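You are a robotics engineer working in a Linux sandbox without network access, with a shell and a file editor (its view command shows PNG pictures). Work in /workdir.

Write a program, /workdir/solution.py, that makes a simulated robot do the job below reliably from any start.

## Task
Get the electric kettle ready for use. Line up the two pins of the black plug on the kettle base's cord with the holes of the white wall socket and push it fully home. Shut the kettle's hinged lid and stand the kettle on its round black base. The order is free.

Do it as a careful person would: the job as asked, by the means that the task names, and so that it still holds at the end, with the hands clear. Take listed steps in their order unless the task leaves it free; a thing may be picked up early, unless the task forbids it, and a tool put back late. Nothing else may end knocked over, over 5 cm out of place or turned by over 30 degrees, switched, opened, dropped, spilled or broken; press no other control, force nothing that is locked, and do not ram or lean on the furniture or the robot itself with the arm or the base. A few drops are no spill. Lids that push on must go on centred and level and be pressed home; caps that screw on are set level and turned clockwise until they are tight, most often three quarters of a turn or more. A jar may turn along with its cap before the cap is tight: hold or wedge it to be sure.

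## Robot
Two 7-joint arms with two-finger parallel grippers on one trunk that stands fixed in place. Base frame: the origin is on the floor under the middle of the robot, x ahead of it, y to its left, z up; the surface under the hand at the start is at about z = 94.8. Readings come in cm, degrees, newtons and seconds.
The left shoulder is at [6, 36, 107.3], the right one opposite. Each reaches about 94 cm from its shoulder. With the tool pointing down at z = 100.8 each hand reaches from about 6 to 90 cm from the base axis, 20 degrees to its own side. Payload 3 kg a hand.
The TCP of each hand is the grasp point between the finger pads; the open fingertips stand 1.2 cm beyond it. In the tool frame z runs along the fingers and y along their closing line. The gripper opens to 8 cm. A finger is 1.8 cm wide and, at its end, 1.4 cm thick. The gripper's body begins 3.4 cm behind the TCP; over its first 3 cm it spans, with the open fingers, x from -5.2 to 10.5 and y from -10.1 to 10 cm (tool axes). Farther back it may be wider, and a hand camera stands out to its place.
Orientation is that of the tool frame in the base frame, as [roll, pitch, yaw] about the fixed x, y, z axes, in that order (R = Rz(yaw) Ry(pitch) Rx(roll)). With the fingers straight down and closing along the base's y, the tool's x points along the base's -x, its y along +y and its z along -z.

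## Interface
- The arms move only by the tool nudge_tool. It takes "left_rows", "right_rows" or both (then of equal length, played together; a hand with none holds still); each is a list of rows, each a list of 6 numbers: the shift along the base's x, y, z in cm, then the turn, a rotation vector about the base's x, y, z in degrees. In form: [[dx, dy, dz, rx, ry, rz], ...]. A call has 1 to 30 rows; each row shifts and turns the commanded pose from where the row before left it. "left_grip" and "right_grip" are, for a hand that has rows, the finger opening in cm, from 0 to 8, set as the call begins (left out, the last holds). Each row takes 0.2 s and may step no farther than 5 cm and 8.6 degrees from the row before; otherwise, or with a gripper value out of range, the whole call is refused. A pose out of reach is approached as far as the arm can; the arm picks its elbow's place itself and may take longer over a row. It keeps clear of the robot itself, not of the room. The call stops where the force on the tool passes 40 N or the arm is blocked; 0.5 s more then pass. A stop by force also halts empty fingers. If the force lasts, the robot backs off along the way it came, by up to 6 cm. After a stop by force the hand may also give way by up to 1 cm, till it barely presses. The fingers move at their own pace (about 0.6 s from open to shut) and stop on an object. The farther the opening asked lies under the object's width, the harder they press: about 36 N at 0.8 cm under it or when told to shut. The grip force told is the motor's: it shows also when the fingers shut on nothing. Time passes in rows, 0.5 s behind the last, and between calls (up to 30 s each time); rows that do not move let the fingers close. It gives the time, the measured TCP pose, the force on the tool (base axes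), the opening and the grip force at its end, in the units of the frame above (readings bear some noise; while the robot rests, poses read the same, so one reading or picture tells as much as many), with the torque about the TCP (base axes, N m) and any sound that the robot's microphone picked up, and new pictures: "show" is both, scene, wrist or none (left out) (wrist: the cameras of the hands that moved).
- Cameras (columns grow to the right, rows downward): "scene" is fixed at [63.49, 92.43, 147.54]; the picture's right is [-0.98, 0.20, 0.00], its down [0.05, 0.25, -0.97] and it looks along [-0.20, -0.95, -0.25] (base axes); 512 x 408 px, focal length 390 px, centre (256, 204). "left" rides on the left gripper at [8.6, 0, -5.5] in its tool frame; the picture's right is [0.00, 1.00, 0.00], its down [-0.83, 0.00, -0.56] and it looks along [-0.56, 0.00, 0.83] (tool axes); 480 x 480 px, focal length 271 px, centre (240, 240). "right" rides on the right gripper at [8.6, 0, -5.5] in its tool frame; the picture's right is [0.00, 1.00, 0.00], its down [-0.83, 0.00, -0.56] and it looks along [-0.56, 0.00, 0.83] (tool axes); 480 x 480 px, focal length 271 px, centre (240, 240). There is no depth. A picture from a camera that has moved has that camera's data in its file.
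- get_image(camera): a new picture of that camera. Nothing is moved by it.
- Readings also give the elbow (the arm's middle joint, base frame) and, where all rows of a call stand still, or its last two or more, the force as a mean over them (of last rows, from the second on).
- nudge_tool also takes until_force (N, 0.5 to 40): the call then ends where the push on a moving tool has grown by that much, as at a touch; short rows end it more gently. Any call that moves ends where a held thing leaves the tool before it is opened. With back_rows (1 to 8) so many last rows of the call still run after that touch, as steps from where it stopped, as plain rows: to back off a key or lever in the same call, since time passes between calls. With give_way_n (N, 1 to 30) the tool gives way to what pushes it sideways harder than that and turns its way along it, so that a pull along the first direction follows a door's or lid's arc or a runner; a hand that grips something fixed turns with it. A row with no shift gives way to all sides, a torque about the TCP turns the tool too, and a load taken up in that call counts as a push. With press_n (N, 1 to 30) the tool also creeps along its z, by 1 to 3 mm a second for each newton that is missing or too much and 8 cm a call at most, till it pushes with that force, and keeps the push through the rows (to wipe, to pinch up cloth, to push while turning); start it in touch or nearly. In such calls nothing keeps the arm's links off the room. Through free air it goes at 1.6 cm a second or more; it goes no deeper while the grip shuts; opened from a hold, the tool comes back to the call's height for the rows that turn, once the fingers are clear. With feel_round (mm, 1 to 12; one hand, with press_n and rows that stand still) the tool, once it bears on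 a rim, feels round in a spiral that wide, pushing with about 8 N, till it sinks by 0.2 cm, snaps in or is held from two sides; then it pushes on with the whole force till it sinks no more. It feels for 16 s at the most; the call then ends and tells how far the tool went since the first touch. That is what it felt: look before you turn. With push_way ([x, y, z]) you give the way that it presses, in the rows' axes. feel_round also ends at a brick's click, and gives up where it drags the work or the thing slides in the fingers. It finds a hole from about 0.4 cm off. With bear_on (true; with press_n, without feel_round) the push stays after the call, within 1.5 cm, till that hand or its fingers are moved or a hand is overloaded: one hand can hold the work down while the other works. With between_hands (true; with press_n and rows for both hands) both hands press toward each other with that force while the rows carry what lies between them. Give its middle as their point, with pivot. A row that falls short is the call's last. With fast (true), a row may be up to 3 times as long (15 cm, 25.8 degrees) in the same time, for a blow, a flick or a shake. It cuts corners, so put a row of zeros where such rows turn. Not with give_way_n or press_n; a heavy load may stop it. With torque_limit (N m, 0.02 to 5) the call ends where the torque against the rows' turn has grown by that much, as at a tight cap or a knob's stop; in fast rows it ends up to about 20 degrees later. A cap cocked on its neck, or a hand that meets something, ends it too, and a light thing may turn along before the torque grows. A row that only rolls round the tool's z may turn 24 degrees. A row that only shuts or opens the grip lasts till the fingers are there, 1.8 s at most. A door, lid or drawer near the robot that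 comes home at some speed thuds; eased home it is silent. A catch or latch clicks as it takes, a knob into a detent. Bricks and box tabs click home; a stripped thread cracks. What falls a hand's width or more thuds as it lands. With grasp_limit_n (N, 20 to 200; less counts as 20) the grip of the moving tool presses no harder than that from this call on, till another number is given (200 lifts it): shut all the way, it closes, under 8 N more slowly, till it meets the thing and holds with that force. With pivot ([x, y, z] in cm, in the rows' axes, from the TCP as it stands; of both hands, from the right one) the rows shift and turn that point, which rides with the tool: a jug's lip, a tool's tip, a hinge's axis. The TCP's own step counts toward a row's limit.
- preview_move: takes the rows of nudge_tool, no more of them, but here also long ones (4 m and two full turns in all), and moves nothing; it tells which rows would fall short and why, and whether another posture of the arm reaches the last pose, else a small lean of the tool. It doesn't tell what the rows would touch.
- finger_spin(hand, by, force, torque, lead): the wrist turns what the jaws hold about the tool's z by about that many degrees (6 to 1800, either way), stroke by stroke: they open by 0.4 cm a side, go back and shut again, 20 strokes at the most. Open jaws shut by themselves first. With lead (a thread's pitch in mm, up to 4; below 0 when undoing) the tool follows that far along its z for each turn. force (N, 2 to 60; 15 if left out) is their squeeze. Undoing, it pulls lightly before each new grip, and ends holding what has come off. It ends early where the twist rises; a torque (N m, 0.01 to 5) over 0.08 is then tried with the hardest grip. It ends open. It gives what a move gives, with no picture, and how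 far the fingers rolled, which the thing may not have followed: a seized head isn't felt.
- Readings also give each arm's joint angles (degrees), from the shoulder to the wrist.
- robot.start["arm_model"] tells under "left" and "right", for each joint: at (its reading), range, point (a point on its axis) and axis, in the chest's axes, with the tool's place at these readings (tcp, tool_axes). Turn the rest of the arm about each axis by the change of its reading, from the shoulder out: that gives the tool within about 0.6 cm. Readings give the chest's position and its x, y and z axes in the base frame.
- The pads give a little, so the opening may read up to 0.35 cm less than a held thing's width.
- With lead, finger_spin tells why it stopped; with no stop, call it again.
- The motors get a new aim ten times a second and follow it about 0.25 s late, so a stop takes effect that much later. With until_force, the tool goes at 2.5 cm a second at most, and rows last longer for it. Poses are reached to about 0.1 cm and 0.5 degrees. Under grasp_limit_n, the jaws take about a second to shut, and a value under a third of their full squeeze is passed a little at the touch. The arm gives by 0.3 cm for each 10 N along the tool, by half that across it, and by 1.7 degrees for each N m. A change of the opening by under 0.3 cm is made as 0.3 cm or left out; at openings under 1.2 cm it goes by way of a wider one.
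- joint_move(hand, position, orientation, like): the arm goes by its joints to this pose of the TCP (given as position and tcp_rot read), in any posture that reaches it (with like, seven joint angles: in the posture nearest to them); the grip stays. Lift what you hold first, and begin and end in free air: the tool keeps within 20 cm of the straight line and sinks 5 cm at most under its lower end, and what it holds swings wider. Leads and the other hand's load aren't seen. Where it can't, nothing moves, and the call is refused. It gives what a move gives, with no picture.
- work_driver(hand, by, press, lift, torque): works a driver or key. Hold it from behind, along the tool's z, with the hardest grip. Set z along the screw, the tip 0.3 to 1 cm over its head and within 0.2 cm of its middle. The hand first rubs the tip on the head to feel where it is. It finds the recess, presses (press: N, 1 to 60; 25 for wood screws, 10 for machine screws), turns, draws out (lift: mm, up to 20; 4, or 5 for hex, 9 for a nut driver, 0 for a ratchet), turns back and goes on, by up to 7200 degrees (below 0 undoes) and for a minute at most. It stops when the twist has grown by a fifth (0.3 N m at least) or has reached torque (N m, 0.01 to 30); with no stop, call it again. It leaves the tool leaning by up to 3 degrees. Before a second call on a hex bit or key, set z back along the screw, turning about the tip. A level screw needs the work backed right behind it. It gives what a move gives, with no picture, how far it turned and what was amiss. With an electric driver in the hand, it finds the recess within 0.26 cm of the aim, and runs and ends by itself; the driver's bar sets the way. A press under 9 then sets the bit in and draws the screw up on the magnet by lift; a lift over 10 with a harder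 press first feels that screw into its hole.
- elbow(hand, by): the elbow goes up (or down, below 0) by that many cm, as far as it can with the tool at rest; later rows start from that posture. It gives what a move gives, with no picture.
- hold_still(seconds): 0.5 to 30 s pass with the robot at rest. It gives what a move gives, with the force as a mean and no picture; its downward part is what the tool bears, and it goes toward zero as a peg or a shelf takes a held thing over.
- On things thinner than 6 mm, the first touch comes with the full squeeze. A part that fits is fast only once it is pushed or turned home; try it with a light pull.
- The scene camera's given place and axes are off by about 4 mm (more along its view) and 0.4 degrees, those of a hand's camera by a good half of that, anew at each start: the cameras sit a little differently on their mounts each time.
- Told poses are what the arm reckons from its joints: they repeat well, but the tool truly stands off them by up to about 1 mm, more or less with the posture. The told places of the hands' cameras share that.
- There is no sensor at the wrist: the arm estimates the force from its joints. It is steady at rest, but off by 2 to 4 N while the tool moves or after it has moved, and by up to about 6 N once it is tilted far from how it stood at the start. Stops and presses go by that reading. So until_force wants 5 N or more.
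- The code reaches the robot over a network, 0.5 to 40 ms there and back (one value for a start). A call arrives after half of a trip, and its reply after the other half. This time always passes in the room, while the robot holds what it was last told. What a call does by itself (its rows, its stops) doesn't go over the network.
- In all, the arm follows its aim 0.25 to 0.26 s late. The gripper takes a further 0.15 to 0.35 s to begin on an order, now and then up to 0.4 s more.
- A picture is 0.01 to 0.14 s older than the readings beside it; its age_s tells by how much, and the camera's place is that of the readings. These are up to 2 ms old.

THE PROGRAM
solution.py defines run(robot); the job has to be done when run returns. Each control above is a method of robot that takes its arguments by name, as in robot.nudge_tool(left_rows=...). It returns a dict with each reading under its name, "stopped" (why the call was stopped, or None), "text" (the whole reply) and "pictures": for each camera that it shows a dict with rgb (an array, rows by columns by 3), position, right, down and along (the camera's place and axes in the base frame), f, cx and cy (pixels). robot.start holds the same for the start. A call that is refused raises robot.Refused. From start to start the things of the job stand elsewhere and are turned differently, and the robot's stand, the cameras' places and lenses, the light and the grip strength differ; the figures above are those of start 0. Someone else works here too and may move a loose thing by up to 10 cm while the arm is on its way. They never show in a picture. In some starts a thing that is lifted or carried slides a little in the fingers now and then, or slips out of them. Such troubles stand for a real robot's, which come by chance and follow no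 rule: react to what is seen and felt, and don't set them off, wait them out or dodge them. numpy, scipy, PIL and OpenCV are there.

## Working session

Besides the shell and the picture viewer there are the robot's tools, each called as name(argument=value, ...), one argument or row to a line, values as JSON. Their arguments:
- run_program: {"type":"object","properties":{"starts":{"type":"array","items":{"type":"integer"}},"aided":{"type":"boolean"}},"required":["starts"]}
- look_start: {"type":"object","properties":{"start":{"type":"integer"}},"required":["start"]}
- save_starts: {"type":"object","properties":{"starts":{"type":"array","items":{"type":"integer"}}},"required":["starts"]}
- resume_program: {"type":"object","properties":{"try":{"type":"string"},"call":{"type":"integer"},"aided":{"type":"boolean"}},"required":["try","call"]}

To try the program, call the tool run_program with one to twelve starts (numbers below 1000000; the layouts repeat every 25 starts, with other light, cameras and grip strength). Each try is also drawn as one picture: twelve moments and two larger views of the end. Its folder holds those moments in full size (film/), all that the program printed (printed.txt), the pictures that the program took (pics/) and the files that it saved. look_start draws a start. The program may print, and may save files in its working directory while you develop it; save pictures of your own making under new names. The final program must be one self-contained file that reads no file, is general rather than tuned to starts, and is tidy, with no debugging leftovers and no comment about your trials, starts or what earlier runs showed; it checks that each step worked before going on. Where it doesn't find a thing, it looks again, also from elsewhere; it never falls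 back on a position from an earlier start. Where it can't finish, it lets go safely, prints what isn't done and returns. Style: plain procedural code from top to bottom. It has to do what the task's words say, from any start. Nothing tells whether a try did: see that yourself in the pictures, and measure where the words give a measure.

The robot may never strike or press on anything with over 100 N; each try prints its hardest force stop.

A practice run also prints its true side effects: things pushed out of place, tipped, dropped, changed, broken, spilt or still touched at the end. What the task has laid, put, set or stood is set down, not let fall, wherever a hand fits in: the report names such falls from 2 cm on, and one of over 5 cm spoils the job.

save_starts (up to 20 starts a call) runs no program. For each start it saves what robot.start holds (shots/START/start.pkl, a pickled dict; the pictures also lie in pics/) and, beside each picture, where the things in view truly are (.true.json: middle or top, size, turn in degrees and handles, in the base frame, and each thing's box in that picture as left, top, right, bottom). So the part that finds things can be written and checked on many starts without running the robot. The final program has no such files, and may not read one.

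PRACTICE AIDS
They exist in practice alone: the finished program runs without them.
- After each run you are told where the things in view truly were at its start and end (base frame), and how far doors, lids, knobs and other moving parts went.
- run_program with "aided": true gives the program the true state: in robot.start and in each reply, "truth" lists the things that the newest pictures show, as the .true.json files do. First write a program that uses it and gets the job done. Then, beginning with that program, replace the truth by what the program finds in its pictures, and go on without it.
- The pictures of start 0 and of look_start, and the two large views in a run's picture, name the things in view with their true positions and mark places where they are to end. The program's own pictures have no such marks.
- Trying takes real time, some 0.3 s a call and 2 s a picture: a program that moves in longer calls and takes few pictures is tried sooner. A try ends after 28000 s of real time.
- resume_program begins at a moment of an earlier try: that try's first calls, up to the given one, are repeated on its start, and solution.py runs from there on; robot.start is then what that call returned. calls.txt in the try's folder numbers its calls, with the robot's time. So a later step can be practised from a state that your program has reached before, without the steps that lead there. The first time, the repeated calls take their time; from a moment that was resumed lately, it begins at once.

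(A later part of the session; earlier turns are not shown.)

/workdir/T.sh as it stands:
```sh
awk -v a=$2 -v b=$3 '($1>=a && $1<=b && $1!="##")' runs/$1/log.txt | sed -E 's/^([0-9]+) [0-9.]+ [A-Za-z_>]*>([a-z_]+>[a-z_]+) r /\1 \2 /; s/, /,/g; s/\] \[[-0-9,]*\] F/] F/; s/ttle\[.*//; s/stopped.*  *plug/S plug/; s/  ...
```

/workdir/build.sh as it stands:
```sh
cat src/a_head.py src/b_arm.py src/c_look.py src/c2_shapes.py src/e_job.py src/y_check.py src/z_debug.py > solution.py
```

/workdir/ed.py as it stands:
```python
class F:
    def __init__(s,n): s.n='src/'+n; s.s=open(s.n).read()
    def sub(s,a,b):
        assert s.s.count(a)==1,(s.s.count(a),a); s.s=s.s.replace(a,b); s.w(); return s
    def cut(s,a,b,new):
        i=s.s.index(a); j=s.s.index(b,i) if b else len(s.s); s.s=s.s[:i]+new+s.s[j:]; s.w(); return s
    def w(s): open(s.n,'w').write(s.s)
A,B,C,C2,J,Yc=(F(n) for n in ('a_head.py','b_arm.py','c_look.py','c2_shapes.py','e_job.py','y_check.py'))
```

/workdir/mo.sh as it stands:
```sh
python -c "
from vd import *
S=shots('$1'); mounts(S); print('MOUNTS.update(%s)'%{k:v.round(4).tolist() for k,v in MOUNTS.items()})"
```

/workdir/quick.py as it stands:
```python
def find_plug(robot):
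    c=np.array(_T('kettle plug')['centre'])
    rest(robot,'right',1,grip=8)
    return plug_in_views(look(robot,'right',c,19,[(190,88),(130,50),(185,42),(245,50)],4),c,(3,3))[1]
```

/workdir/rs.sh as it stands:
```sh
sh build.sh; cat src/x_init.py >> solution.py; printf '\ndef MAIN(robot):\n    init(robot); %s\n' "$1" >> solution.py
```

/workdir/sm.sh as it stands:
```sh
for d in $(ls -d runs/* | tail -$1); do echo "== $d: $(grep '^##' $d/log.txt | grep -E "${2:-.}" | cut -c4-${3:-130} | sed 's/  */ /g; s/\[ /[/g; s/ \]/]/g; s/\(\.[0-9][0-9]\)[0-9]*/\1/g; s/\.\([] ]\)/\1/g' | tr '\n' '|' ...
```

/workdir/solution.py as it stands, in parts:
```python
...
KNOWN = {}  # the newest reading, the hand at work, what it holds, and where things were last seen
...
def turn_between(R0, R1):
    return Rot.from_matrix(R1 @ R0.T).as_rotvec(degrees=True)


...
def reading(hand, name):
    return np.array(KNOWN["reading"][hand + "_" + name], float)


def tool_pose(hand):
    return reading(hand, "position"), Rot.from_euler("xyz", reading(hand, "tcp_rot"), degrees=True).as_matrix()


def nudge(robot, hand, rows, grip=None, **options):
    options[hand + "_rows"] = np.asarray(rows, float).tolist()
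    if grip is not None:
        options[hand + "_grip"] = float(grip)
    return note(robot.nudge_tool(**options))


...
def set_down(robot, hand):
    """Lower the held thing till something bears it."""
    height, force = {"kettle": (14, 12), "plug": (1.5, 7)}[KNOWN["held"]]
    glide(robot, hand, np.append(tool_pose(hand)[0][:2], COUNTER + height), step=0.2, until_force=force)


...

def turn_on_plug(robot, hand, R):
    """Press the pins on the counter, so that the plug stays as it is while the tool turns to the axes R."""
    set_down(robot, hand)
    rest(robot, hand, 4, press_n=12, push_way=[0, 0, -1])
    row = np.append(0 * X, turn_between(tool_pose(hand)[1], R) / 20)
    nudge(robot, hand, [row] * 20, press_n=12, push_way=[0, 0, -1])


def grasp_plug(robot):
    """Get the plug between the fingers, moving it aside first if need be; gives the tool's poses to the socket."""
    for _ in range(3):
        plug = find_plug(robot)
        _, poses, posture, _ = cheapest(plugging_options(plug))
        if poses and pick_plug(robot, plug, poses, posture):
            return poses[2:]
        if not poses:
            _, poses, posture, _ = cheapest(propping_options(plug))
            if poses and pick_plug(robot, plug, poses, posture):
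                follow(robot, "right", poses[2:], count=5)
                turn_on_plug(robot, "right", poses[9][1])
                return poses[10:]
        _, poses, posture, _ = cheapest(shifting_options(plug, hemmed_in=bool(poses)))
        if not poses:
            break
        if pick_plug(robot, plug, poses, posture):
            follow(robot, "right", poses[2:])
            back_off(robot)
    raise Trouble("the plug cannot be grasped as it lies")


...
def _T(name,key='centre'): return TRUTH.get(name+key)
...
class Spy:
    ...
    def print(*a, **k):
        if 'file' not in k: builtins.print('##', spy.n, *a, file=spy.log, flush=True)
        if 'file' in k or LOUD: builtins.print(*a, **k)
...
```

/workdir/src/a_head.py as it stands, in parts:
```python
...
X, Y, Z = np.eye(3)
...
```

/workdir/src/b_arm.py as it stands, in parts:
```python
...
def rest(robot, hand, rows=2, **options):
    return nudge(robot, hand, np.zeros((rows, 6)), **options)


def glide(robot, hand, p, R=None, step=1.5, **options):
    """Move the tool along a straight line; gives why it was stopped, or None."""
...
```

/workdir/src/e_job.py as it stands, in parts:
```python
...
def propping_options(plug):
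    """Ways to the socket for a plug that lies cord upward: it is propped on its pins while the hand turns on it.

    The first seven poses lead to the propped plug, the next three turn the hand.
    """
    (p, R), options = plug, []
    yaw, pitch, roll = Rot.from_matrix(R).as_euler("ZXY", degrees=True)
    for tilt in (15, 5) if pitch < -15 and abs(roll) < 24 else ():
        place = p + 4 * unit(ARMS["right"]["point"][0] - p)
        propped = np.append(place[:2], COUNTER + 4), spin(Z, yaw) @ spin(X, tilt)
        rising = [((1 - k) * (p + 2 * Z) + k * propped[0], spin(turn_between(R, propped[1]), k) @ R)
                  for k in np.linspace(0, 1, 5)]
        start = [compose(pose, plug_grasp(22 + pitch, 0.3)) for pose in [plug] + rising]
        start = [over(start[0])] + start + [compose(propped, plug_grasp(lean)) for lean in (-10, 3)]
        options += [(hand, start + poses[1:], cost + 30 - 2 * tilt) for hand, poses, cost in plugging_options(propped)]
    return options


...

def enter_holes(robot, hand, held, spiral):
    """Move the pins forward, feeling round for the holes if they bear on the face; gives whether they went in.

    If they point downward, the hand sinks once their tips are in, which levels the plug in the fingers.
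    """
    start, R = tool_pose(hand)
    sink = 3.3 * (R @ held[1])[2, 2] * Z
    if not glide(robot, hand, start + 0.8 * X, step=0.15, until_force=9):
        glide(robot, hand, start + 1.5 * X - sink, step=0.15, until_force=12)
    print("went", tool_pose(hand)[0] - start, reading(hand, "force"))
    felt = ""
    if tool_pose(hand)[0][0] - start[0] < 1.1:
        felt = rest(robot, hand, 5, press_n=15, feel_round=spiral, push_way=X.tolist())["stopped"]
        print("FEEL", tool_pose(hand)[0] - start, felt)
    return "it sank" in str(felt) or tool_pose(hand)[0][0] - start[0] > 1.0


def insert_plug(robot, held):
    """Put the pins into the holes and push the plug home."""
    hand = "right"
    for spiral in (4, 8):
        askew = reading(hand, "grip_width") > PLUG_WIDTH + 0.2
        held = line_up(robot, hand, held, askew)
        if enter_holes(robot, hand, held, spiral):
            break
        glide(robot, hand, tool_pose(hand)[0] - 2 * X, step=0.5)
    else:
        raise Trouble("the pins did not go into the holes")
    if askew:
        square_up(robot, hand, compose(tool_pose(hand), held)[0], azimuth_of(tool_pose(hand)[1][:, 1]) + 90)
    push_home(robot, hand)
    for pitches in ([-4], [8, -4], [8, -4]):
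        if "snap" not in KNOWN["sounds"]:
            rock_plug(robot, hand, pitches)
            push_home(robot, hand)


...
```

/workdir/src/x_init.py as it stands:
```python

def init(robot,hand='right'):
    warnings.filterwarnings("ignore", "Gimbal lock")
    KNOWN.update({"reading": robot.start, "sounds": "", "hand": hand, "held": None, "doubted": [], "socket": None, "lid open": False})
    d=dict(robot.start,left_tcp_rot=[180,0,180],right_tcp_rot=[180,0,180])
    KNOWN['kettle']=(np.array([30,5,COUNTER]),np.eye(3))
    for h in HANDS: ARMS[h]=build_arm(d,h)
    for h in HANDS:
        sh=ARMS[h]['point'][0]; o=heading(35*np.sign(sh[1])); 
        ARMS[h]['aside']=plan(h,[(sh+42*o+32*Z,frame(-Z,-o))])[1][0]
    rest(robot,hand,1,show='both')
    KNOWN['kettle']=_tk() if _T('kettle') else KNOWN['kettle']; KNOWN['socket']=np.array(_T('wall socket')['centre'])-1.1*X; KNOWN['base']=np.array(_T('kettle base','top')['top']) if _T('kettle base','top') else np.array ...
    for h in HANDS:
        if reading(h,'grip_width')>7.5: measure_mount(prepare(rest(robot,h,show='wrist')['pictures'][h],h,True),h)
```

```bash
cd /workdir && sh rs.sh "$(sh mo.sh 039_start620); KNOWN['held']='plug'; exp(robot)"; cat >> solution.py <<'E'
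def exp(robot):
    h='right'
    def st(t): print(t, tool_pose(h)[0], 'lean %.1f'%-np.degrees(np.arcsin(tool_pose(h)[1][2,2])), reading(h,'force'), reading(h,'grip_width'), reading(h,'grip_force'), _T('kettle plug')['centre'], _T('kettle plug')['tilt'], KNOWN['sounds'])
    st('0')
    for i in range(6):
        nudge(robot,h,[[0,0,-.15,0,0,0]]+[[0]*6]*2); st('sink')
        if _T('kettle plug')['tilt']>=90: break
    for i in range(8):
        nudge(robot,h,[[.2,0,0,0,0,0]]+[[0]*6]*2); st('in')
        if reading(h,'force')[0]<-30: break
E
sed -n 104,108p runs/045_start620/calls.txt | cut -c1-150
```

```text
104 190.1 s nudge_tool
105 191.8 s nudge_tool
106 193.4 s nudge_tool
107 210.3 s nudge_tool
108 211.9 s nudge_tool
```

resume_program(
  try="045_start620",
  call=106,
  aided=true,
)

```text
start 620: the program ran to its end; ended at 211 s after 16 calls; force stops 0; side effects: kettle base plug is still touched; picture: runs/047_start620/film.png
truly, at the start (base frame, cm): kettle plug middle [71.7, -30.9, 96.9], turned 12.0 degrees; wall socket middle [95.2, -31.5, 103.6], turned -90.0 degrees; kettle lid middle [33.6, 9.9, 120.4], turned to 81.8 degrees (shut 0.0, open 82.0); kettle middle [32.5, 8.1, 104.6], turned 58.0 degrees; kettle base top [83.3, -17.0, 96.5], turned -169.0 degrees
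truly, at the end (base frame, cm): kettle plug middle [93.4, -31.5, 103.6], turned -89.0 degrees; wall socket middle [95.2, -31.5, 103.6], turned -90.0 degrees; kettle lid middle [30.9, 5.7, 114.7], turned to -0.0 degrees (shut 0.0, open 82.0); kettle middle [32.5, 8.1, 104.6], turned 57.0 degrees; kettle base cord middle [86.1, -30.4, 96.8]; teacup middle [102.0, -37.0, 113.1], turned -40.0 degrees; teacup middle [102.0, -24.5, 113.1], turned -50.0 degrees; kettle base middle [83.5, -17.6, 95.9], turned -147.0 degrees; kitchen scale middle [80.0, -45.0, 95.7], turned -90.0 degrees; tumbler middle [113.0, -30.0, 114.6], turned -90.0 degrees; tumbler middle [113.0, -20.5, 114.6], turned -90.0 degrees; dish cloth middle [58.2, -37.2, 94.9], its own corners [[47.8, -26.3, 95.1], [47.2, -47.0, 94.9], [68.1, -47.7, 94.9], [68.6, -27.0, 94.9]], 100% lying open; funnel middle [85.0, 3.0, 101.0], turned -90.0 degrees; light switch rocker middle [93.4, -57.0, 134.3], turned to 7.0 degrees (shut -7.0, open 7.0); breaded croquette middle [56.5, -13.0, 96.2]; breaded croquette middle [57.4, -7.6, 96.2]
truly, parts that move: kettle lid turns from 0 (shut) to 82 (open) degrees: 81.8 at the start, -0 to 81.8 on the way, -0 at the end; light switch rocker turns from -7 (shut) to 7 (open) degrees: 7 at the start, 7 to 7 on the way, 7 at the end
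```

```bash
cd /workdir && grep '^##' runs/047_start620/log.txt
```

```text
## 2 0 [ 90.75 -31.55 104.19] lean 10.3 [0.7 0.9 2.4] 3.55 42.4 [92.5, -31.5, 103.8] 83 
## 3 sink [ 90.75 -31.55 104.17] lean 10.0 [0.1 0.9 5.3] 3.55 42.8 [92.5, -31.5, 103.8] 83 
## 4 sink [ 90.74 -31.55 104.16] lean 9.9 [-0.4  0.9  7.3] 3.55 43.2 [92.5, -31.5, 103.8] 84 
## 5 sink [ 90.73 -31.55 104.13] lean 9.6 [-0.1  0.7  9.1] 3.55 42.7 [92.5, -31.5, 103.8] 84 
## 6 sink [ 90.72 -31.55 104.07] lean 9.4 [-0.4  0.  11.9] 3.55 42.7 [92.4, -31.5, 103.8] 85 
## 7 sink [ 90.72 -31.57 104.01] lean 9.2 [-0.5  0.2 12.9] 3.55 42.2 [92.4, -31.5, 103.7] 86 
## 8 sink [ 90.7  -31.58 103.95] lean 9.1 [ 0.1 -0.4 13.3] 3.54 42.2 [92.4, -31.5, 103.7] 87 
## 9 in [ 90.72 -31.59 103.95] lean 9.2 [-5.9 -0.7 13.2] 3.54 42.4 [92.4, -31.5, 103.7] 87 
## 10 in [ 90.92 -31.57 103.95] lean 9.2 [-7.4  0.5 12.4] 3.54 42.8 [92.6, -31.5, 103.7] 87 
## 11 in [ 91.19 -31.57 103.92] lean 9.3 [-2.4 -1.1 11.9] 3.54 42.5 [92.9, -31.5, 103.7] 87 
## 12 in [ 91.28 -31.57 103.95] lean 9.3 [-6.3 -2.5 12.8] 3.54 42.6 [93.0, -31.5, 103.7] 87 
## 13 in [ 91.42 -31.59 103.91] lean 9.3 [-8.8 -2.1 13.9] 3.54 42.8 [93.1, -31.5, 103.7] 87 
## 14 in [ 91.48 -31.57 103.86] lean 9.4 [-13.   -3.3  13. ] 3.54 42.4 [93.2, -31.5, 103.7] 88 
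## 15 in [ 91.64 -31.58 103.82] lean 9.4 [-14.1  -4.   11.6] 3.54 42.5 [93.3, -31.5, 103.6] 89 
## 16 in [ 91.72 -31.56 103.8 ] lean 9.5 [-17.8  -2.2  13. ] 3.54 42.1 [93.4, -31.5, 103.6] 89 
```

```bash
cd /workdir && cat > /tmp/e.py <<'E'
from ed import *
J.cut('def enter_holes','def insert_plug','''def level_plug(robot, hand, height):
    """With the pins' tips in the holes, lower the hand to this height, so that the plug turns between the pads."""
    aim = tool_pose(hand)[0][2]
    while tool_pose(hand)[0][2] > height and aim > height - 1.5 and reading(hand, "force")[2] < 22:
        nudge(robot, hand, [[0, 0, -0.2, 0, 0, 0]] + [[0] * 6] * 2)
        aim -= 0.2
    nudge(robot, hand, [[0, 0, 0.6 * (tool_pose(hand)[0][2] - aim), 0, 0, 0]])


def enter_holes(robot, hand, held, spiral):
    """Move the pins forward, feeling round for the holes if they bear on the face; gives whether they went in."""
    start, R = tool_pose(hand)
    droop = 3.3 * (R @ held[1])[2, 2]
    glide(robot, hand, start + 1.5 * X, step=0.15, until_force=9)
    if droop > 0.15:
        level_plug(robot, hand, start[2] - droop + 0.1)
        glide(robot, hand, np.append(start[0] + 1.5, tool_pose(hand)[0][1:]), step=0.15, until_force=14)
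    print("went", tool_pose(hand)[0] - start, reading(hand, "force"))
    felt = ""
    if tool_pose(hand)[0][0] - start[0] < 1.1:
        felt = rest(robot, hand, 5, press_n=15, feel_round=spiral, push_way=X.tolist())["stopped"]
        print("FEEL", tool_pose(hand)[0] - start, felt)
    return "it sank" in str(felt) or tool_pose(hand)[0][0] - start[0] > 1.0


''')
E
PYTHONPATH=. python /tmp/e.py; sh rs.sh "$(sh mo.sh 039_start620); KNOWN['held']='plug'; insert_plug(robot, compose(invert(tool_pose('right')), (KNOWN['socket']-5*X, SEATED))); release(robot,'right',8); glide(robot,'right',tool_pose('right')[0]-6*X+Z); plug_gap(robot)"
```

```text
(no output)
```

resume_program(
  try="039_start620",
  call=93,
  aided=true,
)

```text
start 620: the program ran to its end; ended at 222 s after 36 calls; force stops 0; side effects: none; picture: runs/048_start620/film.png
truly, at the start (base frame, cm): kettle plug middle [71.7, -30.9, 96.9], turned 12.0 degrees; wall socket middle [95.2, -31.5, 103.6], turned -90.0 degrees; kettle lid middle [33.6, 9.9, 120.4], turned to 81.8 degrees (shut 0.0, open 82.0); kettle middle [32.5, 8.1, 104.6], turned 58.0 degrees; kettle base top [83.3, -17.0, 96.5], turned -169.0 degrees
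truly, at the end (base frame, cm): kettle plug middle [93.7, -31.5, 103.6], turned -89.0 degrees; wall socket middle [95.2, -31.5, 103.6], turned -90.0 degrees; kettle lid middle [30.9, 5.7, 114.7], turned to -0.0 degrees (shut 0.0, open 82.0); kettle middle [32.5, 8.1, 104.6], turned 57.0 degrees; kettle base top [83.7, -17.7, 96.5], turned -146.0 degrees; kettle base cord middle [86.5, -30.5, 96.8]; teacup middle [102.0, -24.5, 113.1], turned -50.0 degrees; teacup middle [102.0, -37.0, 113.1], turned -40.0 degrees; kettle base middle [83.7, -17.7, 95.9], turned -146.0 degrees; kitchen scale middle [80.0, -45.0, 95.7], turned -90.0 degrees; tumbler middle [113.0, -30.0, 114.6], turned -90.0 degrees; tumbler middle [113.0, -20.5, 114.6], turned -90.0 degrees; dish cloth middle [58.2, -37.2, 94.9], its own corners [[47.8, -26.3, 95.1], [47.2, -47.0, 94.9], [68.1, -47.7, 94.9], [68.6, -27.0, 94.9]], 100% lying open; funnel middle [85.0, 3.0, 101.0], turned -90.0 degrees; breaded croquette middle [56.5, -13.0, 96.2]; light switch rocker middle [93.4, -57.0, 134.3], turned to 7.0 degrees (shut -7.0, open 7.0)
truly, parts that move: kettle lid turns from 0 (shut) to 82 (open) degrees: 81.8 at the start, -0 to 81.8 on the way, -0 at the end; light switch rocker turns from -7 (shut) to 7 (open) degrees: 7 at the start, 7 to 7 on the way, 7 at the end
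```

```bash
cd /workdir && sh sm.sh 1 . 200; sh T.sh 048_start620 10 45
```

```text
== runs/048_start620: 5 E inhand [-0.1 0 0.2] [0 11 -1] 77|5 pitch 6|10 E inhand [-0.1 -0 0.1] [-0 6 0] 83|10 pitch 8|22 went [1.41 -0.08 -0.43] [-6.5 -3.1 7.3]|26 pushed snap [-15.5 -2.5 5.8]|36 plug_gap 0.92 [0.09 0.01 -0.12] [-0.03 0.88 0.89]|
10 plug_before_socket>snap [88.05,-31.18,104.15] F [-0.8,-2.1,0.3] w 3.55   plug[89.7,-31.1,103.8]/-90.0/83 
11 line_up>glide [89.91,-31.51,104.24] F [0.7,-2.0,-0.3] w 3.55   plug[91.6,-31.5,103.8]/-90.0/81 
12 enter_holes>glide [90.64,-31.57,104.32] F [0.8,-1.0,0.4] w 3.55  S plug[92.4,-31.5,103.9]/-90.0/81 
13 enter_holes>level_plug [90.64,-31.58,104.31] F [0.2,-0.3,3.3] w 3.55   plug[92.4,-31.5,103.9]/-90.0/81 
14 enter_holes>level_plug [90.64,-31.57,104.28] F [0.7,0.4,6.0] w 3.55   plug[92.4,-31.5,103.9]/-90.0/82 
15 enter_holes>level_plug [90.65,-31.56,104.23] F [-1.7,1.7,9.2] w 3.55   plug[92.4,-31.5,103.8]/-90.0/82 
16 enter_holes>level_plug [90.62,-31.57,104.18] F [-1.6,1.0,10.6] w 3.55   plug[92.4,-31.5,103.8]/-90.0/83 
17 enter_holes>level_plug [90.62,-31.57,104.14] F [-0.9,-1.7,13.0] w 3.55   plug[92.4,-31.5,103.8]/-90.0/83 
18 enter_holes>level_plug [90.63,-31.57,104.06] F [-1.1,-3.0,16.0] w 3.54   plug[92.3,-31.5,103.8]/-89.0/85 
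19 enter_holes>level_plug [90.62,-31.58,103.9] F [0.1,-0.7,17.0] w 3.54   plug[92.4,-31.5,103.7]/-89.0/87 
20 enter_holes>level_plug [90.61,-31.57,103.74] F [-0.1,-0.5,16.7] w 3.55   plug[92.3,-31.5,103.6]/-89.0/90 
21 enter_holes>level_plug [90.61,-31.58,103.79] F [-1.7,0.0,8.0] w 3.54   plug[92.4,-31.5,103.6]/-89.0/89 
22 enter_holes>glide [91.32,-31.59,103.81] F [-6.5,-3.1,7.3] w 3.54   plug[93.0,-31.5,103.6]/-89.0/89 
23 insert_plug>push_home [91.48,-31.59,103.81] F [-7.1,-3.8,7.9] w 3.54   plug[93.2,-31.5,103.6]/-89.0/89 
24 insert_plug>push_home [91.57,-31.59,103.8] F [-10.8,-1.8,8.9] w 3.54   plug[93.3,-31.5,103.6]/-89.0/89 
25 insert_plug>push_home [91.66,-31.55,103.83] F [-17.4,-1.6,8.4] w 3.54   plug[93.4,-31.5,103.6]/-89.0/89 
26 insert_plug>push_home [92.01,-31.55,103.81] F [-15.5,-2.5,5.8] w 3.54 snap  plug[93.7,-31.5,103.6]/-89.0/89 
27 insert_plug>push_home [92.01,-31.55,103.8] F [3.4,0.3,5.6] w 3.54   plug[93.7,-31.5,103.6]/-89.0/89 
28 210.7 MAIN>release r [92.01,-31.55,103.8] F [1.7,-0.7,-1.8] w 8.0   plug[93.7,-31.5,103.6]/-89.0/89 
29 212.3 MAIN>glide r [85.92,-31.59,104.27] F [1.3,-0.5,0.2] w 8.0   plug[93.7,-31.5,103.6]/-89.0/89 
30 travel>tp [82.17,-29.49,106.83] F [1.7,-1.7,-1.1] w 8.0   plug[93.7,-31.5,103.6]/-89.0/89 
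31 look>snap [82.17,-29.47,106.83] F [1.6,-0.7,-1.5] w 8.0   plug[93.7,-31.5,103.6]/-89.0/89 
32 travel>tp [82.6,-33.7,108.09] F [1.5,-2.3,0.8] w 8.0   plug[93.7,-31.5,103.6]/-89.0/89 
33 look>snap [82.64,-33.69,108.08] F [2.2,-3.3,-0.6] w 8.0   plug[93.7,-31.5,103.6]/-89.0/89 
34 travel>tp [88.46,-33.52,113.66] F [0.8,-0.1,-0.5] w 8.0   plug[93.7,-31.5,103.6]/-89.0/89 
35 travel>tp [86.0,-27.57,111.75] F [1.5,-0.5,0.0] w 8.0   plug[93.7,-31.5,103.6]/-89.0/89 
36 look>snap [86.01,-27.53,111.76] F [0.9,-0.7,-0.5] w 8.0   plug[93.7,-31.5,103.6]/-89.0/89 
```

```bash
cd /workdir && cat > /tmp/e.py <<'E'
from ed import *
J.cut('def turn_on_plug','def grasp_plug','''def turn_on_plug(robot, hand, R):
    """Press the pins on the counter, so that the plug stays as it is while the loosened tool turns to the axes R."""
    set_down(robot, hand)
    try:
        rest(robot, hand, 8, press_n=20, push_way=[0, 0, -1], grasp_limit_n=20)
        row = np.append(0 * X, turn_between(tool_pose(hand)[1], R) / 20)
        nudge(robot, hand, [row] * 20, press_n=20, push_way=[0, 0, -1])
    finally:
        rest(robot, hand, 3, grasp_limit_n=200)


''')
E
PYTHONPATH=. python /tmp/e.py; sh rs.sh "$(sh mo.sh 039_start620); print(attempt(robot,fetch_plug,1)); plug_gap(robot)"; cat quick.py >> solution.py
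```

```text
(no output)
```

resume_program(
  try="039_start620",
  call=153,
  aided=true,
)

```text
start 620: the program ran to its end; ended at 470 s after 114 calls; force stops 0; side effects: none; picture: runs/049_start620/film.png
truly, at the start (base frame, cm): kettle plug middle [71.7, -30.9, 96.9], turned 12.0 degrees; wall socket middle [95.2, -31.5, 103.6], turned -90.0 degrees; kettle lid middle [33.6, 9.9, 120.4], turned to 81.8 degrees (shut 0.0, open 82.0); kettle middle [32.5, 8.1, 104.6], turned 58.0 degrees; kettle base top [83.3, -17.0, 96.5], turned -169.0 degrees
truly, at the end (base frame, cm): kettle plug middle [73.8, -30.1, 96.5], turned 111.0 degrees; wall socket middle [95.2, -31.5, 103.6], turned -90.0 degrees; kettle middle [32.5, 8.1, 104.6], turned 57.0 degrees; kettle base top [81.6, -14.6, 96.5], turned 166.0 degrees; teacup middle [102.0, -24.5, 113.1], turned -50.0 degrees; teacup middle [102.0, -37.0, 113.1], turned -40.0 degrees; kettle base cord middle [73.9, -24.4, 98.1]; kettle base middle [81.6, -14.6, 95.9], turned 166.0 degrees; kitchen scale middle [80.0, -45.0, 95.7], turned -90.0 degrees; tumbler middle [113.0, -30.0, 114.6], turned -90.0 degrees; tumbler middle [113.0, -20.5, 114.6], turned -90.0 degrees; funnel middle [85.0, 3.0, 101.0], turned -90.0 degrees; dish cloth middle [58.2, -37.2, 94.9], its own corners [[47.8, -26.3, 95.1], [47.2, -47.0, 94.9], [68.1, -47.7, 94.9], [68.6, -27.0, 94.9]], 100% lying open; breaded croquette middle [56.5, -13.0, 96.2]; breaded croquette middle [57.4, -7.6, 96.2]; light switch rocker middle [93.4, -57.0, 134.3], turned to 7.0 degrees (shut -7.0, open 7.0)
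truly, parts that move: kettle lid turns from 0 (shut) to 82 (open) degrees: 81.8 at the start, -0 to 81.8 on the way, -0 at the end; kitchen scale tare button slides from 0 (shut) to 2 (open) mm: -0 at the start, -0 to -0 on the way, -0 at the end; light switch rocker turns from -7 (shut) to 7 (open) degrees: 7 at the start, 7 to 7 on the way, 7 at the end
```

```bash
cd /workdir && sh sm.sh 1 . 200; sh T.sh 049_start620 16 60
```

```text
== runs/049_start620: 13 plug total [0.71 0.7] up [0.02 -0.72 0.69]|13 E plug 0.71 [-0.7 0.2 -0.2] [-46 -1 0] 45|45 plug total [0.7 0.64] up [0.01 -0.73 0.69]|45 E plug 0.70 [-0.7 0.2 -0.1] [-47 -1 1] 45|80 plug total [0.89 0.67] up [-0.01 -0.73 0.69]|80 E plug 0.89 [-0.5 -0.4 -0.2] [-47 0 1] 45|105 TROUBLE fetch_plug the plug cannot be grasped as it lies|107 the plug cannot be grasped as it lies|114 plug_gap 0.07 [-1.35 0.04 -0.08] [0.49 -4.96 -0.61]|
16 grasp_plug>pick_plug [72.44,-34.5,100.58] F [0.0,-1.5,-0.1] w 4.4   plug[74.1,-34.7,96.4]/83.0/45 
17 reach>glide [72.7,-34.42,99.76] F [-0.4,-0.1,-0.5] w 4.4   plug[74.1,-34.7,96.4]/83.0/45 
18 reach>glide [73.06,-34.53,98.17] F [0.3,-1.3,0.3] w 4.42  S plug[74.1,-34.7,96.4]/83.0/45 
19 pick_plug>glide [72.35,-34.45,100.63] F [-0.4,0.2,0.3] w 4.4   plug[74.1,-34.7,96.4]/83.0/45 
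20 grasp_plug>pick_plug [72.37,-34.42,100.56] F [1.3,0.6,-1.3] w 3.81   plug[74.1,-34.7,96.4]/83.0/45 
21 reach>glide [72.81,-34.48,99.79] F [-0.8,-0.5,-0.4] w 3.81   plug[74.1,-34.7,96.4]/83.0/45 
22 reach>glide [73.06,-34.51,98.17] F [0.0,-0.2,1.2] w 3.81  S plug[74.1,-34.7,96.4]/83.0/45 
23 pick_plug>glide [72.39,-34.45,100.58] F [0.6,-1.2,-1.0] w 3.81   plug[74.1,-34.7,96.4]/83.0/45 
24 travel>tp [72.6,-34.54,100.47] F [1.8,-1.4,1.6] w 3.81   plug[74.1,-34.7,96.4]/83.0/45 
25 travel>tp [72.33,-34.46,100.77] F [2.2,-2.1,0.6] w 3.81   plug[74.1,-34.7,96.4]/83.0/45 
26 check_plug>snap [72.34,-34.46,100.76] F [2.1,-2.1,0.4] w 3.81   plug[74.1,-34.7,96.4]/83.0/45 
27 grasp_plug>pick_plug [72.34,-34.46,100.76] F [2.3,-2.2,0.4] w 4.5   plug[74.1,-34.7,96.4]/83.0/45 
28 reach>glide [72.32,-34.37,99.79] F [1.5,-2.3,0.6] w 4.5   plug[74.1,-34.7,96.4]/83.0/45 
29 reach>glide [73.04,-34.52,98.19] F [0.7,-0.8,1.6] w 4.5  S plug[74.1,-34.7,96.4]/83.0/45 
30 pick_plug>glide [72.21,-34.43,100.71] F [1.7,-2.0,2.1] w 4.5   plug[74.1,-34.7,96.4]/83.0/45 
31 grasp_plug>pick_plug [72.21,-34.43,100.7] F [-0.2,-0.5,0.4] w 3.9   plug[74.1,-34.7,96.4]/83.0/45 
32 reach>glide [72.46,-34.44,99.81] F [1.6,-0.8,0.8] w 3.9   plug[74.1,-34.7,96.4]/83.0/45 
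33 reach>glide [72.96,-34.45,98.18] F [-1.1,-2.6,1.8] w 3.9  S plug[74.1,-34.7,96.4]/83.0/45 
34 pick_plug>glide [72.22,-34.47,100.72] F [1.3,-1.6,-0.2] w 3.9   plug[74.1,-34.7,96.4]/83.0/45 
35 grasp_plug>find_plug [72.22,-34.45,100.72] F [1.6,-1.8,0.5] w 8.0   plug[74.1,-34.7,96.4]/83.0/45 
36 travel>tp [69.97,-33.44,105.87] F [1.0,-0.5,-0.8] w 8.0   plug[74.1,-34.7,96.4]/83.0/45 
37 look>snap [69.97,-33.42,105.86] F [0.9,-0.6,-0.2] w 8.0   plug[74.1,-34.7,96.4]/83.0/45 
38 travel>tp [75.28,-35.84,104.64] F [1.0,0.7,-1.3] w 8.0   plug[74.1,-34.7,96.4]/83.0/45 
39 travel>tp [73.81,-28.9,105.08] F [-0.2,-0.3,-2.6] w 8.0   plug[74.1,-34.7,96.4]/83.0/45 
40 look>snap [73.81,-28.9,105.08] F [-0.7,-0.5,-2.4] w 8.0   plug[74.1,-34.7,96.4]/83.0/45 
41 travel>tp [72.99,-31.97,105.25] F [0.0,-0.4,-1.0] w 8.0   plug[74.1,-34.7,96.4]/83.0/45 
42 travel>tp [69.64,-35.08,105.87] F [4.0,0.0,-1.0] w 8.0   plug[74.1,-34.7,96.4]/83.0/45 
43 look>snap [69.65,-35.07,105.86] F [4.0,0.0,-1.0] w 8.0   plug[74.1,-34.7,96.4]/83.0/45 
44 travel>tp [72.85,-37.55,106.4] F [-0.6,0.1,-0.4] w 8.0   plug[74.1,-34.7,96.4]/83.0/45 
45 look>snap [72.84,-37.55,106.41] F [0.0,0.5,-0.2] w 8.0   plug[74.1,-34.7,96.4]/83.0/45 
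46 travel>tp [72.45,-34.48,100.7] F [0.6,-2.5,-0.6] w 8.0   plug[74.1,-34.7,96.4]/83.0/45 
47 check_plug>snap [72.45,-34.47,100.69] F [0.7,-2.5,-0.5] w 8.0   plug[74.1,-34.7,96.4]/83.0/45 
48 grasp_plug>pick_plug [72.43,-34.48,100.67] F [1.1,-2.6,-0.5] w 4.4   plug[74.1,-34.7,96.4]/83.0/45 
49 reach>glide [72.75,-34.53,99.73] F [1.7,-1.3,-0.1] w 4.4   plug[74.1,-34.7,96.4]/83.0/45 
50 reach>glide [73.03,-34.38,98.15] F [1.5,0.0,0.9] w 4.4  S plug[74.1,-34.7,96.4]/83.0/45 
51 pick_plug>glide [72.42,-34.58,100.67] F [0.6,-1.2,-1.9] w 4.4   plug[74.1,-34.7,96.4]/83.0/45 
52 grasp_plug>pick_plug [72.42,-34.58,100.66] F [0.0,-1.1,-1.5] w 3.81   plug[74.1,-34.7,96.4]/83.0/45 
53 reach>glide [72.75,-34.47,99.77] F [0.0,0.2,0.1] w 3.81   plug[74.1,-34.7,96.4]/83.0/45 
54 reach>glide [73.07,-34.49,98.17] F [0.7,-0.5,1.0] w 3.81  S plug[74.3,-34.7,96.4]/84.0/45 
55 pick_plug>glide [72.44,-34.49,100.61] F [0.7,-0.9,0.6] w 3.81   plug[74.3,-34.7,96.4]/84.0/45 
56 travel>tp [72.81,-34.85,100.62] F [1.1,-2.5,0.1] w 3.81   plug[74.3,-34.7,96.4]/84.0/45 
57 travel>tp [72.3,-34.53,100.8] F [0.2,-1.6,-0.2] w 3.81   plug[74.3,-34.7,96.4]/84.0/45 
58 check_plug>snap [72.32,-34.51,100.83] F [1.0,-1.0,0.0] w 3.81   plug[74.3,-34.7,96.4]/84.0/45 
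59 grasp_plug>pick_plug [72.32,-34.51,100.83] F [1.0,-1.1,0.0] w 4.5   plug[74.3,-34.7,96.4]/84.0/45 
60 reach>glide [72.35,-34.4,99.76] F [1.3,-1.5,1.0] w 4.5   plug[74.3,-34.7,96.4]/84.0/45 
```

resume_program(
  try="049_start620",
  call=260,
  aided=true,
)

```text
start 620: the program ran to its end; ended at 618 s after 101 calls; force stops 2, the hardest at 42 N; side effects: none; picture: runs/050_start620/film.png
truly, at the start (base frame, cm): kettle plug middle [71.7, -30.9, 96.9], turned 12.0 degrees; wall socket middle [95.2, -31.5, 103.6], turned -90.0 degrees; kettle lid middle [33.6, 9.9, 120.4], turned to 81.8 degrees (shut 0.0, open 82.0); kettle middle [32.5, 8.1, 104.6], turned 58.0 degrees; kettle base top [83.3, -17.0, 96.5], turned -169.0 degrees
truly, at the end (base frame, cm): kettle plug middle [92.9, -31.5, 103.7], turned -90.0 degrees; wall socket middle [95.2, -31.5, 103.6], turned -90.0 degrees; kettle lid middle [30.9, 5.7, 114.7], turned to -0.0 degrees (shut 0.0, open 82.0); kettle middle [32.5, 8.1, 104.6], turned 57.0 degrees; kettle base top [83.8, -17.6, 96.5], turned -149.0 degrees; kettle base cord middle [85.8, -30.8, 96.8]; kettle base middle [83.8, -17.6, 95.9], turned -149.0 degrees; teacup middle [102.0, -37.0, 113.1], turned -40.0 degrees; teacup middle [102.0, -24.5, 113.1], turned -50.0 degrees; kitchen scale middle [80.0, -45.0, 95.7], turned -90.0 degrees; tumbler middle [113.0, -30.0, 114.6], turned -90.0 degrees; dish cloth middle [58.3, -37.1, 94.9], its own corners [[47.7, -26.3, 95.1], [47.3, -47.0, 94.9], [68.2, -47.6, 94.9], [68.6, -26.9, 94.9]], 100% lying open; tumbler middle [113.0, -20.5, 114.6], turned -90.0 degrees; breaded croquette middle [56.5, -13.0, 96.2]; tumbler middle [113.0, -11.0,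 114.6], turned -90.0 degrees; funnel middle [85.0, 3.0, 101.0], turned -90.0 degrees
truly, parts that move: kettle lid turns from 0 (shut) to 82 (open) degrees: 81.8 at the start, -0 to 81.8 on the way, -0 at the end; kitchen scale tare button slides from 0 (shut) to 2 (open) mm: -0 at the start, -0 to -0 on the way, -0 at the end; light switch rocker turns from -7 (shut) to 7 (open) degrees: 7 at the start, 7 to 7 on the way, 7 at the end; kettle switch turns from 0 (shut) to 14 (open) degrees: 0 at the start, 0 to 0 on the way, 0 at the end
```

```bash
cd /workdir && sh sm.sh 1 . 200; sh T.sh 050_start620 14 45
```

```text
== runs/050_start620: 12 plug total [0.99 0.71] up [-0.1 -0.71 0.7]|12 E plug 0.99 [-0.6 -0.2 -0.2] [-46 5 3] 43|43 E inhand [-0.1 -0 0.4] [0 9 -0] 85|43 pitch 2|49 E inhand [-0 -0 0.1] [0 -5 -0] 92|49 pitch 0|52 went [1.19 -0.03 -0.02] [1.8 -0.2 -1.2]|63 pushed [-34.8 -2.8 1.6]|71 pushed [-36.7 -4.5 2.1]|77 pushed [-34.3 -3.4 -0.2]|90 pushed [-36.7 -3.9 1.8]|93 None|101 plug_gap 0.91 [0.92 -0.09 -0.19] [-0.02 2.57 -0.2]|
14 check_plug>snap [72.15,-30.37,100.69] F [1.8,-1.9,1.3] w 7.97   plug[73.8,-30.1,96.5]/111.0/43 
15 grasp_plug>pick_plug [72.15,-30.37,100.69] F [1.7,-1.9,1.3] w 4.37   plug[73.8,-30.1,96.5]/111.0/43 
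16 reach>glide [72.45,-30.42,99.86] F [0.3,-0.9,0.4] w 4.37   plug[73.8,-30.1,96.5]/111.0/43 
17 reach>glide [72.97,-30.43,97.43] F [1.6,-1.3,-0.6] w 4.37   plug[73.8,-30.1,96.5]/111.0/43 
18 pick_plug>take [72.96,-30.43,97.45] F [1.6,-1.3,-0.6] w 3.55   plug[73.8,-30.2,96.5]/112.0/43 
19 follow>tp [72.9,-30.36,99.5] F [0.3,-1.5,0.2] w 3.55   plug[73.8,-30.1,98.6]/112.0/43 
20 follow>tp [72.01,-30.52,99.48] F [2.0,-2.4,1.6] w 3.55   plug[72.6,-30.3,98.3]/114.0/28 
21 follow>tp [71.09,-30.49,99.34] F [0.5,-0.6,-1.0] w 3.55   plug[71.4,-30.4,98.1]/116.0/14 
22 follow>tp [70.2,-30.59,99.31] F [3.0,-0.5,-0.6] w 3.55   plug[70.2,-30.6,98.0]/117.0/3 
23 follow>tp [69.29,-30.64,99.12] F [0.4,1.8,-1.5] w 3.55   plug[69.0,-30.8,97.8]/118.0/17 
24 set_down>glide [69.3,-30.71,98.22] F [2.2,-0.8,0.8] w 3.55  S plug[69.0,-30.9,96.9]/118.0/17 
25 grasp_plug>turn_on_plug [69.36,-30.61,98.08] F [3.0,-1.0,20.2] w 3.58   plug[69.0,-30.8,96.8]/117.0/18 
26 grasp_plug>turn_on_plug [69.42,-30.75,97.21] F [2.5,-3.4,18.0] w 3.58   plug[69.1,-30.9,96.9]/117.0/10 
27 grasp_plug>turn_on_plug [69.43,-30.76,97.21] F [-0.9,-1.7,19.3] w 3.55   plug[69.1,-30.9,96.9]/117.0/11 
28 follow>tp [68.65,-30.54,101.93] F [0.3,0.7,0.2] w 3.55   plug[68.4,-30.7,101.6]/117.0/11 
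29 follow>tp [69.91,-30.44,102.04] F [2.5,-0.9,-1.1] w 3.55   plug[69.7,-30.7,101.7]/136.0/6 
30 follow>tp [71.05,-30.24,102.12] F [2.2,-2.0,1.1] w 3.55   plug[71.0,-30.5,101.8]/154.0/12 
31 follow>tp [72.31,-30.08,102.24] F [2.3,1.2,0.8] w 3.55   plug[72.3,-30.4,101.9]/174.0/20 
32 follow>tp [73.52,-30.03,102.29] F [0.9,0.6,1.2] w 3.55   plug[73.7,-30.3,102.0]/-165.0/28 
33 follow>tp [74.74,-29.92,102.35] F [1.8,-1.7,1.4] w 3.55   plug[75.0,-30.1,102.1]/-143.0/35 
34 follow>tp [76.01,-29.77,102.39] F [0.6,0.3,-0.4] w 3.55   plug[76.3,-29.9,102.2]/-122.0/40 
35 follow>tp [77.25,-29.59,102.38] F [-0.5,0.6,0.6] w 3.55   plug[77.6,-29.7,102.3]/-104.0/45 
36 follow>tp [78.55,-29.45,102.46] F [3.2,-0.2,1.4] w 3.55   plug[78.9,-29.5,102.4]/-91.0/51 
37 follow>tp [81.02,-29.97,102.73] F [0.5,-1.8,0.6] w 3.55   plug[81.4,-30.0,102.7]/-91.0/59 
38 follow>tp [83.43,-30.5,103.08] F [0.2,-2.2,0.8] w 3.55   plug[83.8,-30.5,103.1]/-91.0/68 
39 follow>tp [85.92,-30.93,103.31] F [-0.2,-1.6,-0.7] w 3.55   plug[86.2,-31.0,103.4]/-91.0/76 
40 follow>tp [88.47,-31.55,103.59] F [-0.3,-0.7,-0.2] w 3.55   plug[88.8,-31.5,103.7]/-91.0/85 
41 plug_before_socket>snap [88.46,-31.51,103.59] F [-0.3,-0.3,0.6] w 3.55   plug[88.7,-31.5,103.7]/-91.0/85 
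42 plug_before_socket>glide [87.53,-31.19,103.62] F [2.6,-1.0,-1.0] w 3.55   plug[87.8,-31.2,103.8]/-91.0/85 
43 plug_before_socket>snap [87.53,-31.22,103.6] F [2.3,-1.7,-0.4] w 3.55   plug[87.8,-31.2,103.7]/-91.0/85 
44 follow>tp [88.49,-31.37,103.46] F [0.7,-0.3,0.4] w 3.55   plug[88.8,-31.4,103.6]/-91.0/88 
45 follow>tp [89.38,-31.39,103.31] F [-0.1,-2.5,0.6] w 3.55   plug[89.6,-31.4,103.5]/-91.0/90 
```

```bash
cd /workdir && sed -i 's/press_n=20, push_way=\[0, 0, -1\]/press_n=13, push_way=[0, 0, -1]/' src/e_job.py; sh rs.sh "$(sh mo.sh 039_start620); print(attempt(robot,plug_in,1))"; cat quick.py >> solution.py
```

```text
(no output)
```

resume_program(
  try="049_start620",
  call=260,
  aided=true,
)

```text
start 620: the program ran to its end; ended at 570 s after 67 calls; force stops 0; side effects: none; picture: runs/051_start620/film.png
truly, at the start (base frame, cm): kettle plug middle [71.7, -30.9, 96.9], turned 12.0 degrees; wall socket middle [95.2, -31.5, 103.6], turned -90.0 degrees; kettle lid middle [33.6, 9.9, 120.4], turned to 81.8 degrees (shut 0.0, open 82.0); kettle middle [32.5, 8.1, 104.6], turned 58.0 degrees; kettle base top [83.3, -17.0, 96.5], turned -169.0 degrees
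truly, at the end (base frame, cm): kettle plug middle [70.8, -30.6, 96.9], turned 164.0 degrees; wall socket middle [95.2, -31.5, 103.6], turned -90.0 degrees; kettle lid middle [30.9, 5.7, 114.7], turned to -0.0 degrees (shut 0.0, open 82.0); kettle middle [32.5, 8.1, 104.6], turned 57.0 degrees; kettle base top [80.7, -16.2, 96.5], turned 170.0 degrees; kettle base cord middle [70.2, -26.5, 98.7]; dish cloth middle [58.7, -37.3, 94.9], its own corners [[48.7, -26.0, 95.1], [47.3, -46.7, 94.9], [68.1, -48.1, 94.9], [69.5, -27.5, 94.9]], 100% lying open; kitchen scale middle [80.0, -45.0, 95.7], turned -90.0 degrees; kettle base middle [80.7, -16.2, 95.9], turned 170.0 degrees; breaded croquette middle [57.4, -7.6, 96.2]; steel pan middle [56.5, -5.0, 96.8], turned -90.0 degrees; breaded croquette middle [56.6, -2.3, 96.2]; teacup middle [102.0, -24.5, 113.1], turned -50.0 degrees; breaded croquette middle [55.7, 3.0, 96.2]; teacup middle [102.0, -12.0, 113.1], turned -60.0 degrees; funnel middle [85.0, 3.0, 101.0], turned -90.0 degrees
truly, parts that move: kettle lid turns from 0 (shut) to 82 (open) degrees: 81.8 at the start, -0 to 81.8 on the way, -0 at the end; light switch rocker turns from -7 (shut) to 7 (open) degrees: 7 at the start, 7 to 7 on the way, 7 at the end; kitchen scale tare button slides from 0 (shut) to 2 (open) mm: -0 at the start, -0 to -0 on the way, -0 at the end; kettle switch turns from 0 (shut) to 14 (open) degrees: 0 at the start, 0 to 0 on the way, 0 at the end
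```

```bash
cd /workdir && sh sm.sh 1 . 200; sh T.sh 051_start620 28 40
```

```text
== runs/051_start620: 9 plug_gap 0.07 [-1.36 0 -0.06] [0.09 -4.85 -0.98]|19 plug total [1.02 0.73] up [-0.1 -0.7 0.71]|19 E plug 1.02 [-0.7 -0.1 -0.2] [-45 5 3] 43|50 plug_before_socket 0.32 0.99 [0.05 0.05 -0.23]|64 TROUBLE plug_in the plug is not where it was expected|67 the plug is not where it was expected|
28 follow>tp [71.02,-30.4,99.35] F [1.6,-1.1,-1.7] w 3.55   plug[71.5,-30.3,98.0]/114.0/14 
29 follow>tp [70.07,-30.45,99.28] F [1.2,-2.4,-0.7] w 3.55   plug[70.2,-30.5,97.8]/116.0/3 
30 follow>tp [69.23,-30.61,99.1] F [1.4,-1.4,-2.5] w 3.55   plug[69.0,-30.7,97.7]/117.0/16 
31 set_down>glide [69.24,-30.59,98.38] F [-0.8,-0.8,0.1] w 3.55  S plug[69.0,-30.7,96.9]/117.0/16 
32 grasp_plug>turn_on_plug [69.26,-30.61,98.28] F [-3.1,-2.2,12.0] w 3.58   plug[69.0,-30.7,96.9]/117.0/16 
33 grasp_plug>turn_on_plug [69.21,-30.55,97.71] F [-4.1,-1.2,10.6] w 3.58   plug[70.0,-30.2,96.6]/117.0/34 
34 grasp_plug>turn_on_plug [69.21,-30.55,97.71] F [-2.5,-0.6,7.8] w 3.55   plug[70.0,-30.2,96.6]/117.0/34 
35 follow>tp [68.58,-30.4,101.95] F [1.3,1.4,-2.8] w 3.55   plug[69.3,-30.0,100.8]/117.0/34 
36 follow>tp [69.81,-30.35,102.08] F [0.8,-0.3,-3.0] w 3.55   plug[70.5,-29.7,101.1]/136.0/41 
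37 follow>tp [70.98,-30.18,102.17] F [-0.3,-1.7,-0.1] w 3.55   plug[71.6,-29.3,101.2]/154.0/45 
38 follow>tp [72.19,-30.04,102.21] F [-0.7,-1.3,0.7] w 3.55   plug[72.6,-29.1,101.3]/174.0/46 
39 follow>tp [73.49,-29.95,102.27] F [0.7,-2.1,1.5] w 3.55   plug[73.7,-29.0,101.3]/-166.0/43 
40 follow>tp [74.68,-29.89,102.39] F [0.6,-0.8,1.5] w 3.55   plug[74.7,-29.0,101.3]/-143.0/36 
```

```bash
cd /workdir && sed -i 's/press_n=13, push_way=\[0, 0, -1\]/press_n=16, push_way=[0, 0, -1]/; s/for tilt in (15, 5) if pitch/for tilt in (27, 20) if pitch/; s/cost + 30 - 2 \* tilt) for hand/cost + 81 - 3 * tilt) for hand/' src/e_job.py; sh rs.sh "$(sh mo.sh 039_start620); print(attempt(robot,plug_in,1))"; cat quick.py >> solution.py
```

```text
(no output)
```

resume_program(
  try="049_start620",
  call=260,
  aided=true,
)

```text
start 620: the program ran to its end; ended at 564 s after 66 calls; force stops 0; side effects: none; picture: runs/052_start620/film.png
truly, at the start (base frame, cm): kettle plug middle [71.7, -30.9, 96.9], turned 12.0 degrees; wall socket middle [95.2, -31.5, 103.6], turned -90.0 degrees; kettle lid middle [33.6, 9.9, 120.4], turned to 81.8 degrees (shut 0.0, open 82.0); kettle middle [32.5, 8.1, 104.6], turned 58.0 degrees; kettle base top [83.3, -17.0, 96.5], turned -169.0 degrees
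truly, at the end (base frame, cm): kettle plug middle [69.8, -30.8, 96.6], turned 155.0 degrees; wall socket middle [95.2, -31.5, 103.6], turned -90.0 degrees; kettle lid middle [30.9, 5.7, 114.7], turned to -0.0 degrees (shut 0.0, open 82.0); kettle middle [32.5, 8.1, 104.6], turned 57.0 degrees; kettle base top [80.0, -15.0, 96.5], turned 154.0 degrees; kettle base cord middle [69.0, -23.1, 98.0]; dish cloth middle [58.4, -37.1, 94.9], its own corners [[47.8, -26.3, 95.1], [47.4, -47.0, 94.9], [68.3, -47.5, 94.9], [68.7, -26.8, 94.9]], 100% lying open; kitchen scale middle [80.0, -45.0, 95.7], turned -90.0 degrees; kettle base middle [80.0, -15.0, 95.9], turned 154.0 degrees; steel pan middle [56.5, -5.0, 96.8], turned -90.0 degrees; breaded croquette middle [56.6, -2.3, 96.2]; breaded croquette middle [55.7, 3.0, 96.2]; teacup middle [102.0, -12.0, 113.1], turned -60.0 degrees; funnel middle [85.0, 3.0, 101.0], turned -90.0 degrees; sponge middle [52.0, 59.0, 96.4]
truly, parts that move: kettle lid turns from 0 (shut) to 82 (open) degrees: 81.8 at the start, -0 to 81.8 on the way, -0 at the end; light switch rocker turns from -7 (shut) to 7 (open) degrees: 7 at the start, 7 to 7 on the way, 7 at the end; kitchen scale tare button slides from 0 (shut) to 2 (open) mm: -0 at the start, -0 to -0 on the way, -0 at the end; kettle switch turns from 0 (shut) to 14 (open) degrees: 0 at the start, 0 to 0 on the way, 0 at the end
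```

```bash
cd /workdir && sh sm.sh 1 . 200; sh T.sh 052_start620 28 38
```

```text
== runs/052_start620: 8 plug_gap 0.07 [-1.37 0.01 -0.05] [-0.05 -4.67 -1.58]|18 plug total [0.98 0.7] up [-0.09 -0.7 0.71]|18 E plug 0.98 [-0.7 -0.1 -0.1] [-45 5 3] 43|49 plug_before_socket 0.32 0.99 [0.05 0.05 -0.25]|63 TROUBLE plug_in the plug is not where it was expected|66 the plug is not where it was expected|
28 follow>tp [70.15,-30.51,99.27] F [2.8,-0.5,-2.6] w 3.55   plug[70.1,-30.6,97.9]/116.0/6 
29 follow>tp [69.32,-30.54,99.17] F [2.2,2.0,-3.2] w 3.55   plug[68.9,-30.7,97.9]/117.0/21 
30 set_down>glide [69.27,-30.57,98.2] F [1.3,-0.3,0.2] w 3.55  S plug[68.9,-30.8,96.9]/117.0/21 
31 grasp_plug>turn_on_plug [69.31,-30.59,98.1] F [4.7,0.5,15.9] w 3.58   plug[69.0,-30.8,96.8]/117.0/21 
32 grasp_plug>turn_on_plug [69.28,-30.66,97.91] F [0.8,-4.0,13.3] w 3.58   plug[69.4,-30.6,96.9]/117.0/14 
33 grasp_plug>turn_on_plug [69.29,-30.67,97.91] F [-0.8,-2.9,13.3] w 3.55   plug[69.4,-30.6,96.9]/117.0/14 
34 follow>tp [68.59,-30.4,101.95] F [0.3,0.2,0.2] w 3.55   plug[68.8,-30.3,100.9]/117.0/14 
35 follow>tp [69.82,-30.29,102.05] F [3.0,0.8,-0.5] w 3.55   plug[70.1,-30.1,101.0]/136.0/22 
36 follow>tp [71.01,-30.12,102.19] F [0.0,-1.0,-3.7] w 3.55   plug[71.3,-29.9,101.2]/154.0/28 
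37 follow>tp [72.19,-30.05,102.22] F [2.5,-1.3,-0.2] w 3.55   plug[72.5,-29.7,101.3]/174.0/31 
38 follow>tp [73.43,-29.99,102.3] F [3.0,-1.9,2.0] w 3.55   plug[73.7,-29.6,101.3]/-165.0/31 
```

```bash
cd /workdir && sed -i 's/press_n=16, push_way=\[0, 0, -1\]/press_n=20, push_way=[0, 0, -1]/; s/for tilt in (27, 20) if pitch/for tilt in (21, 15) if pitch/; s/cost + 81 - 3 \* tilt) for hand/cost + 63 - 3 * tilt) for hand/' src/e_job.py; sh rs.sh "$(sh mo.sh 039_start620); print(attempt(robot,plug_in,3))"; cat quick.py >> solution.py
```

```text
(no output)
```

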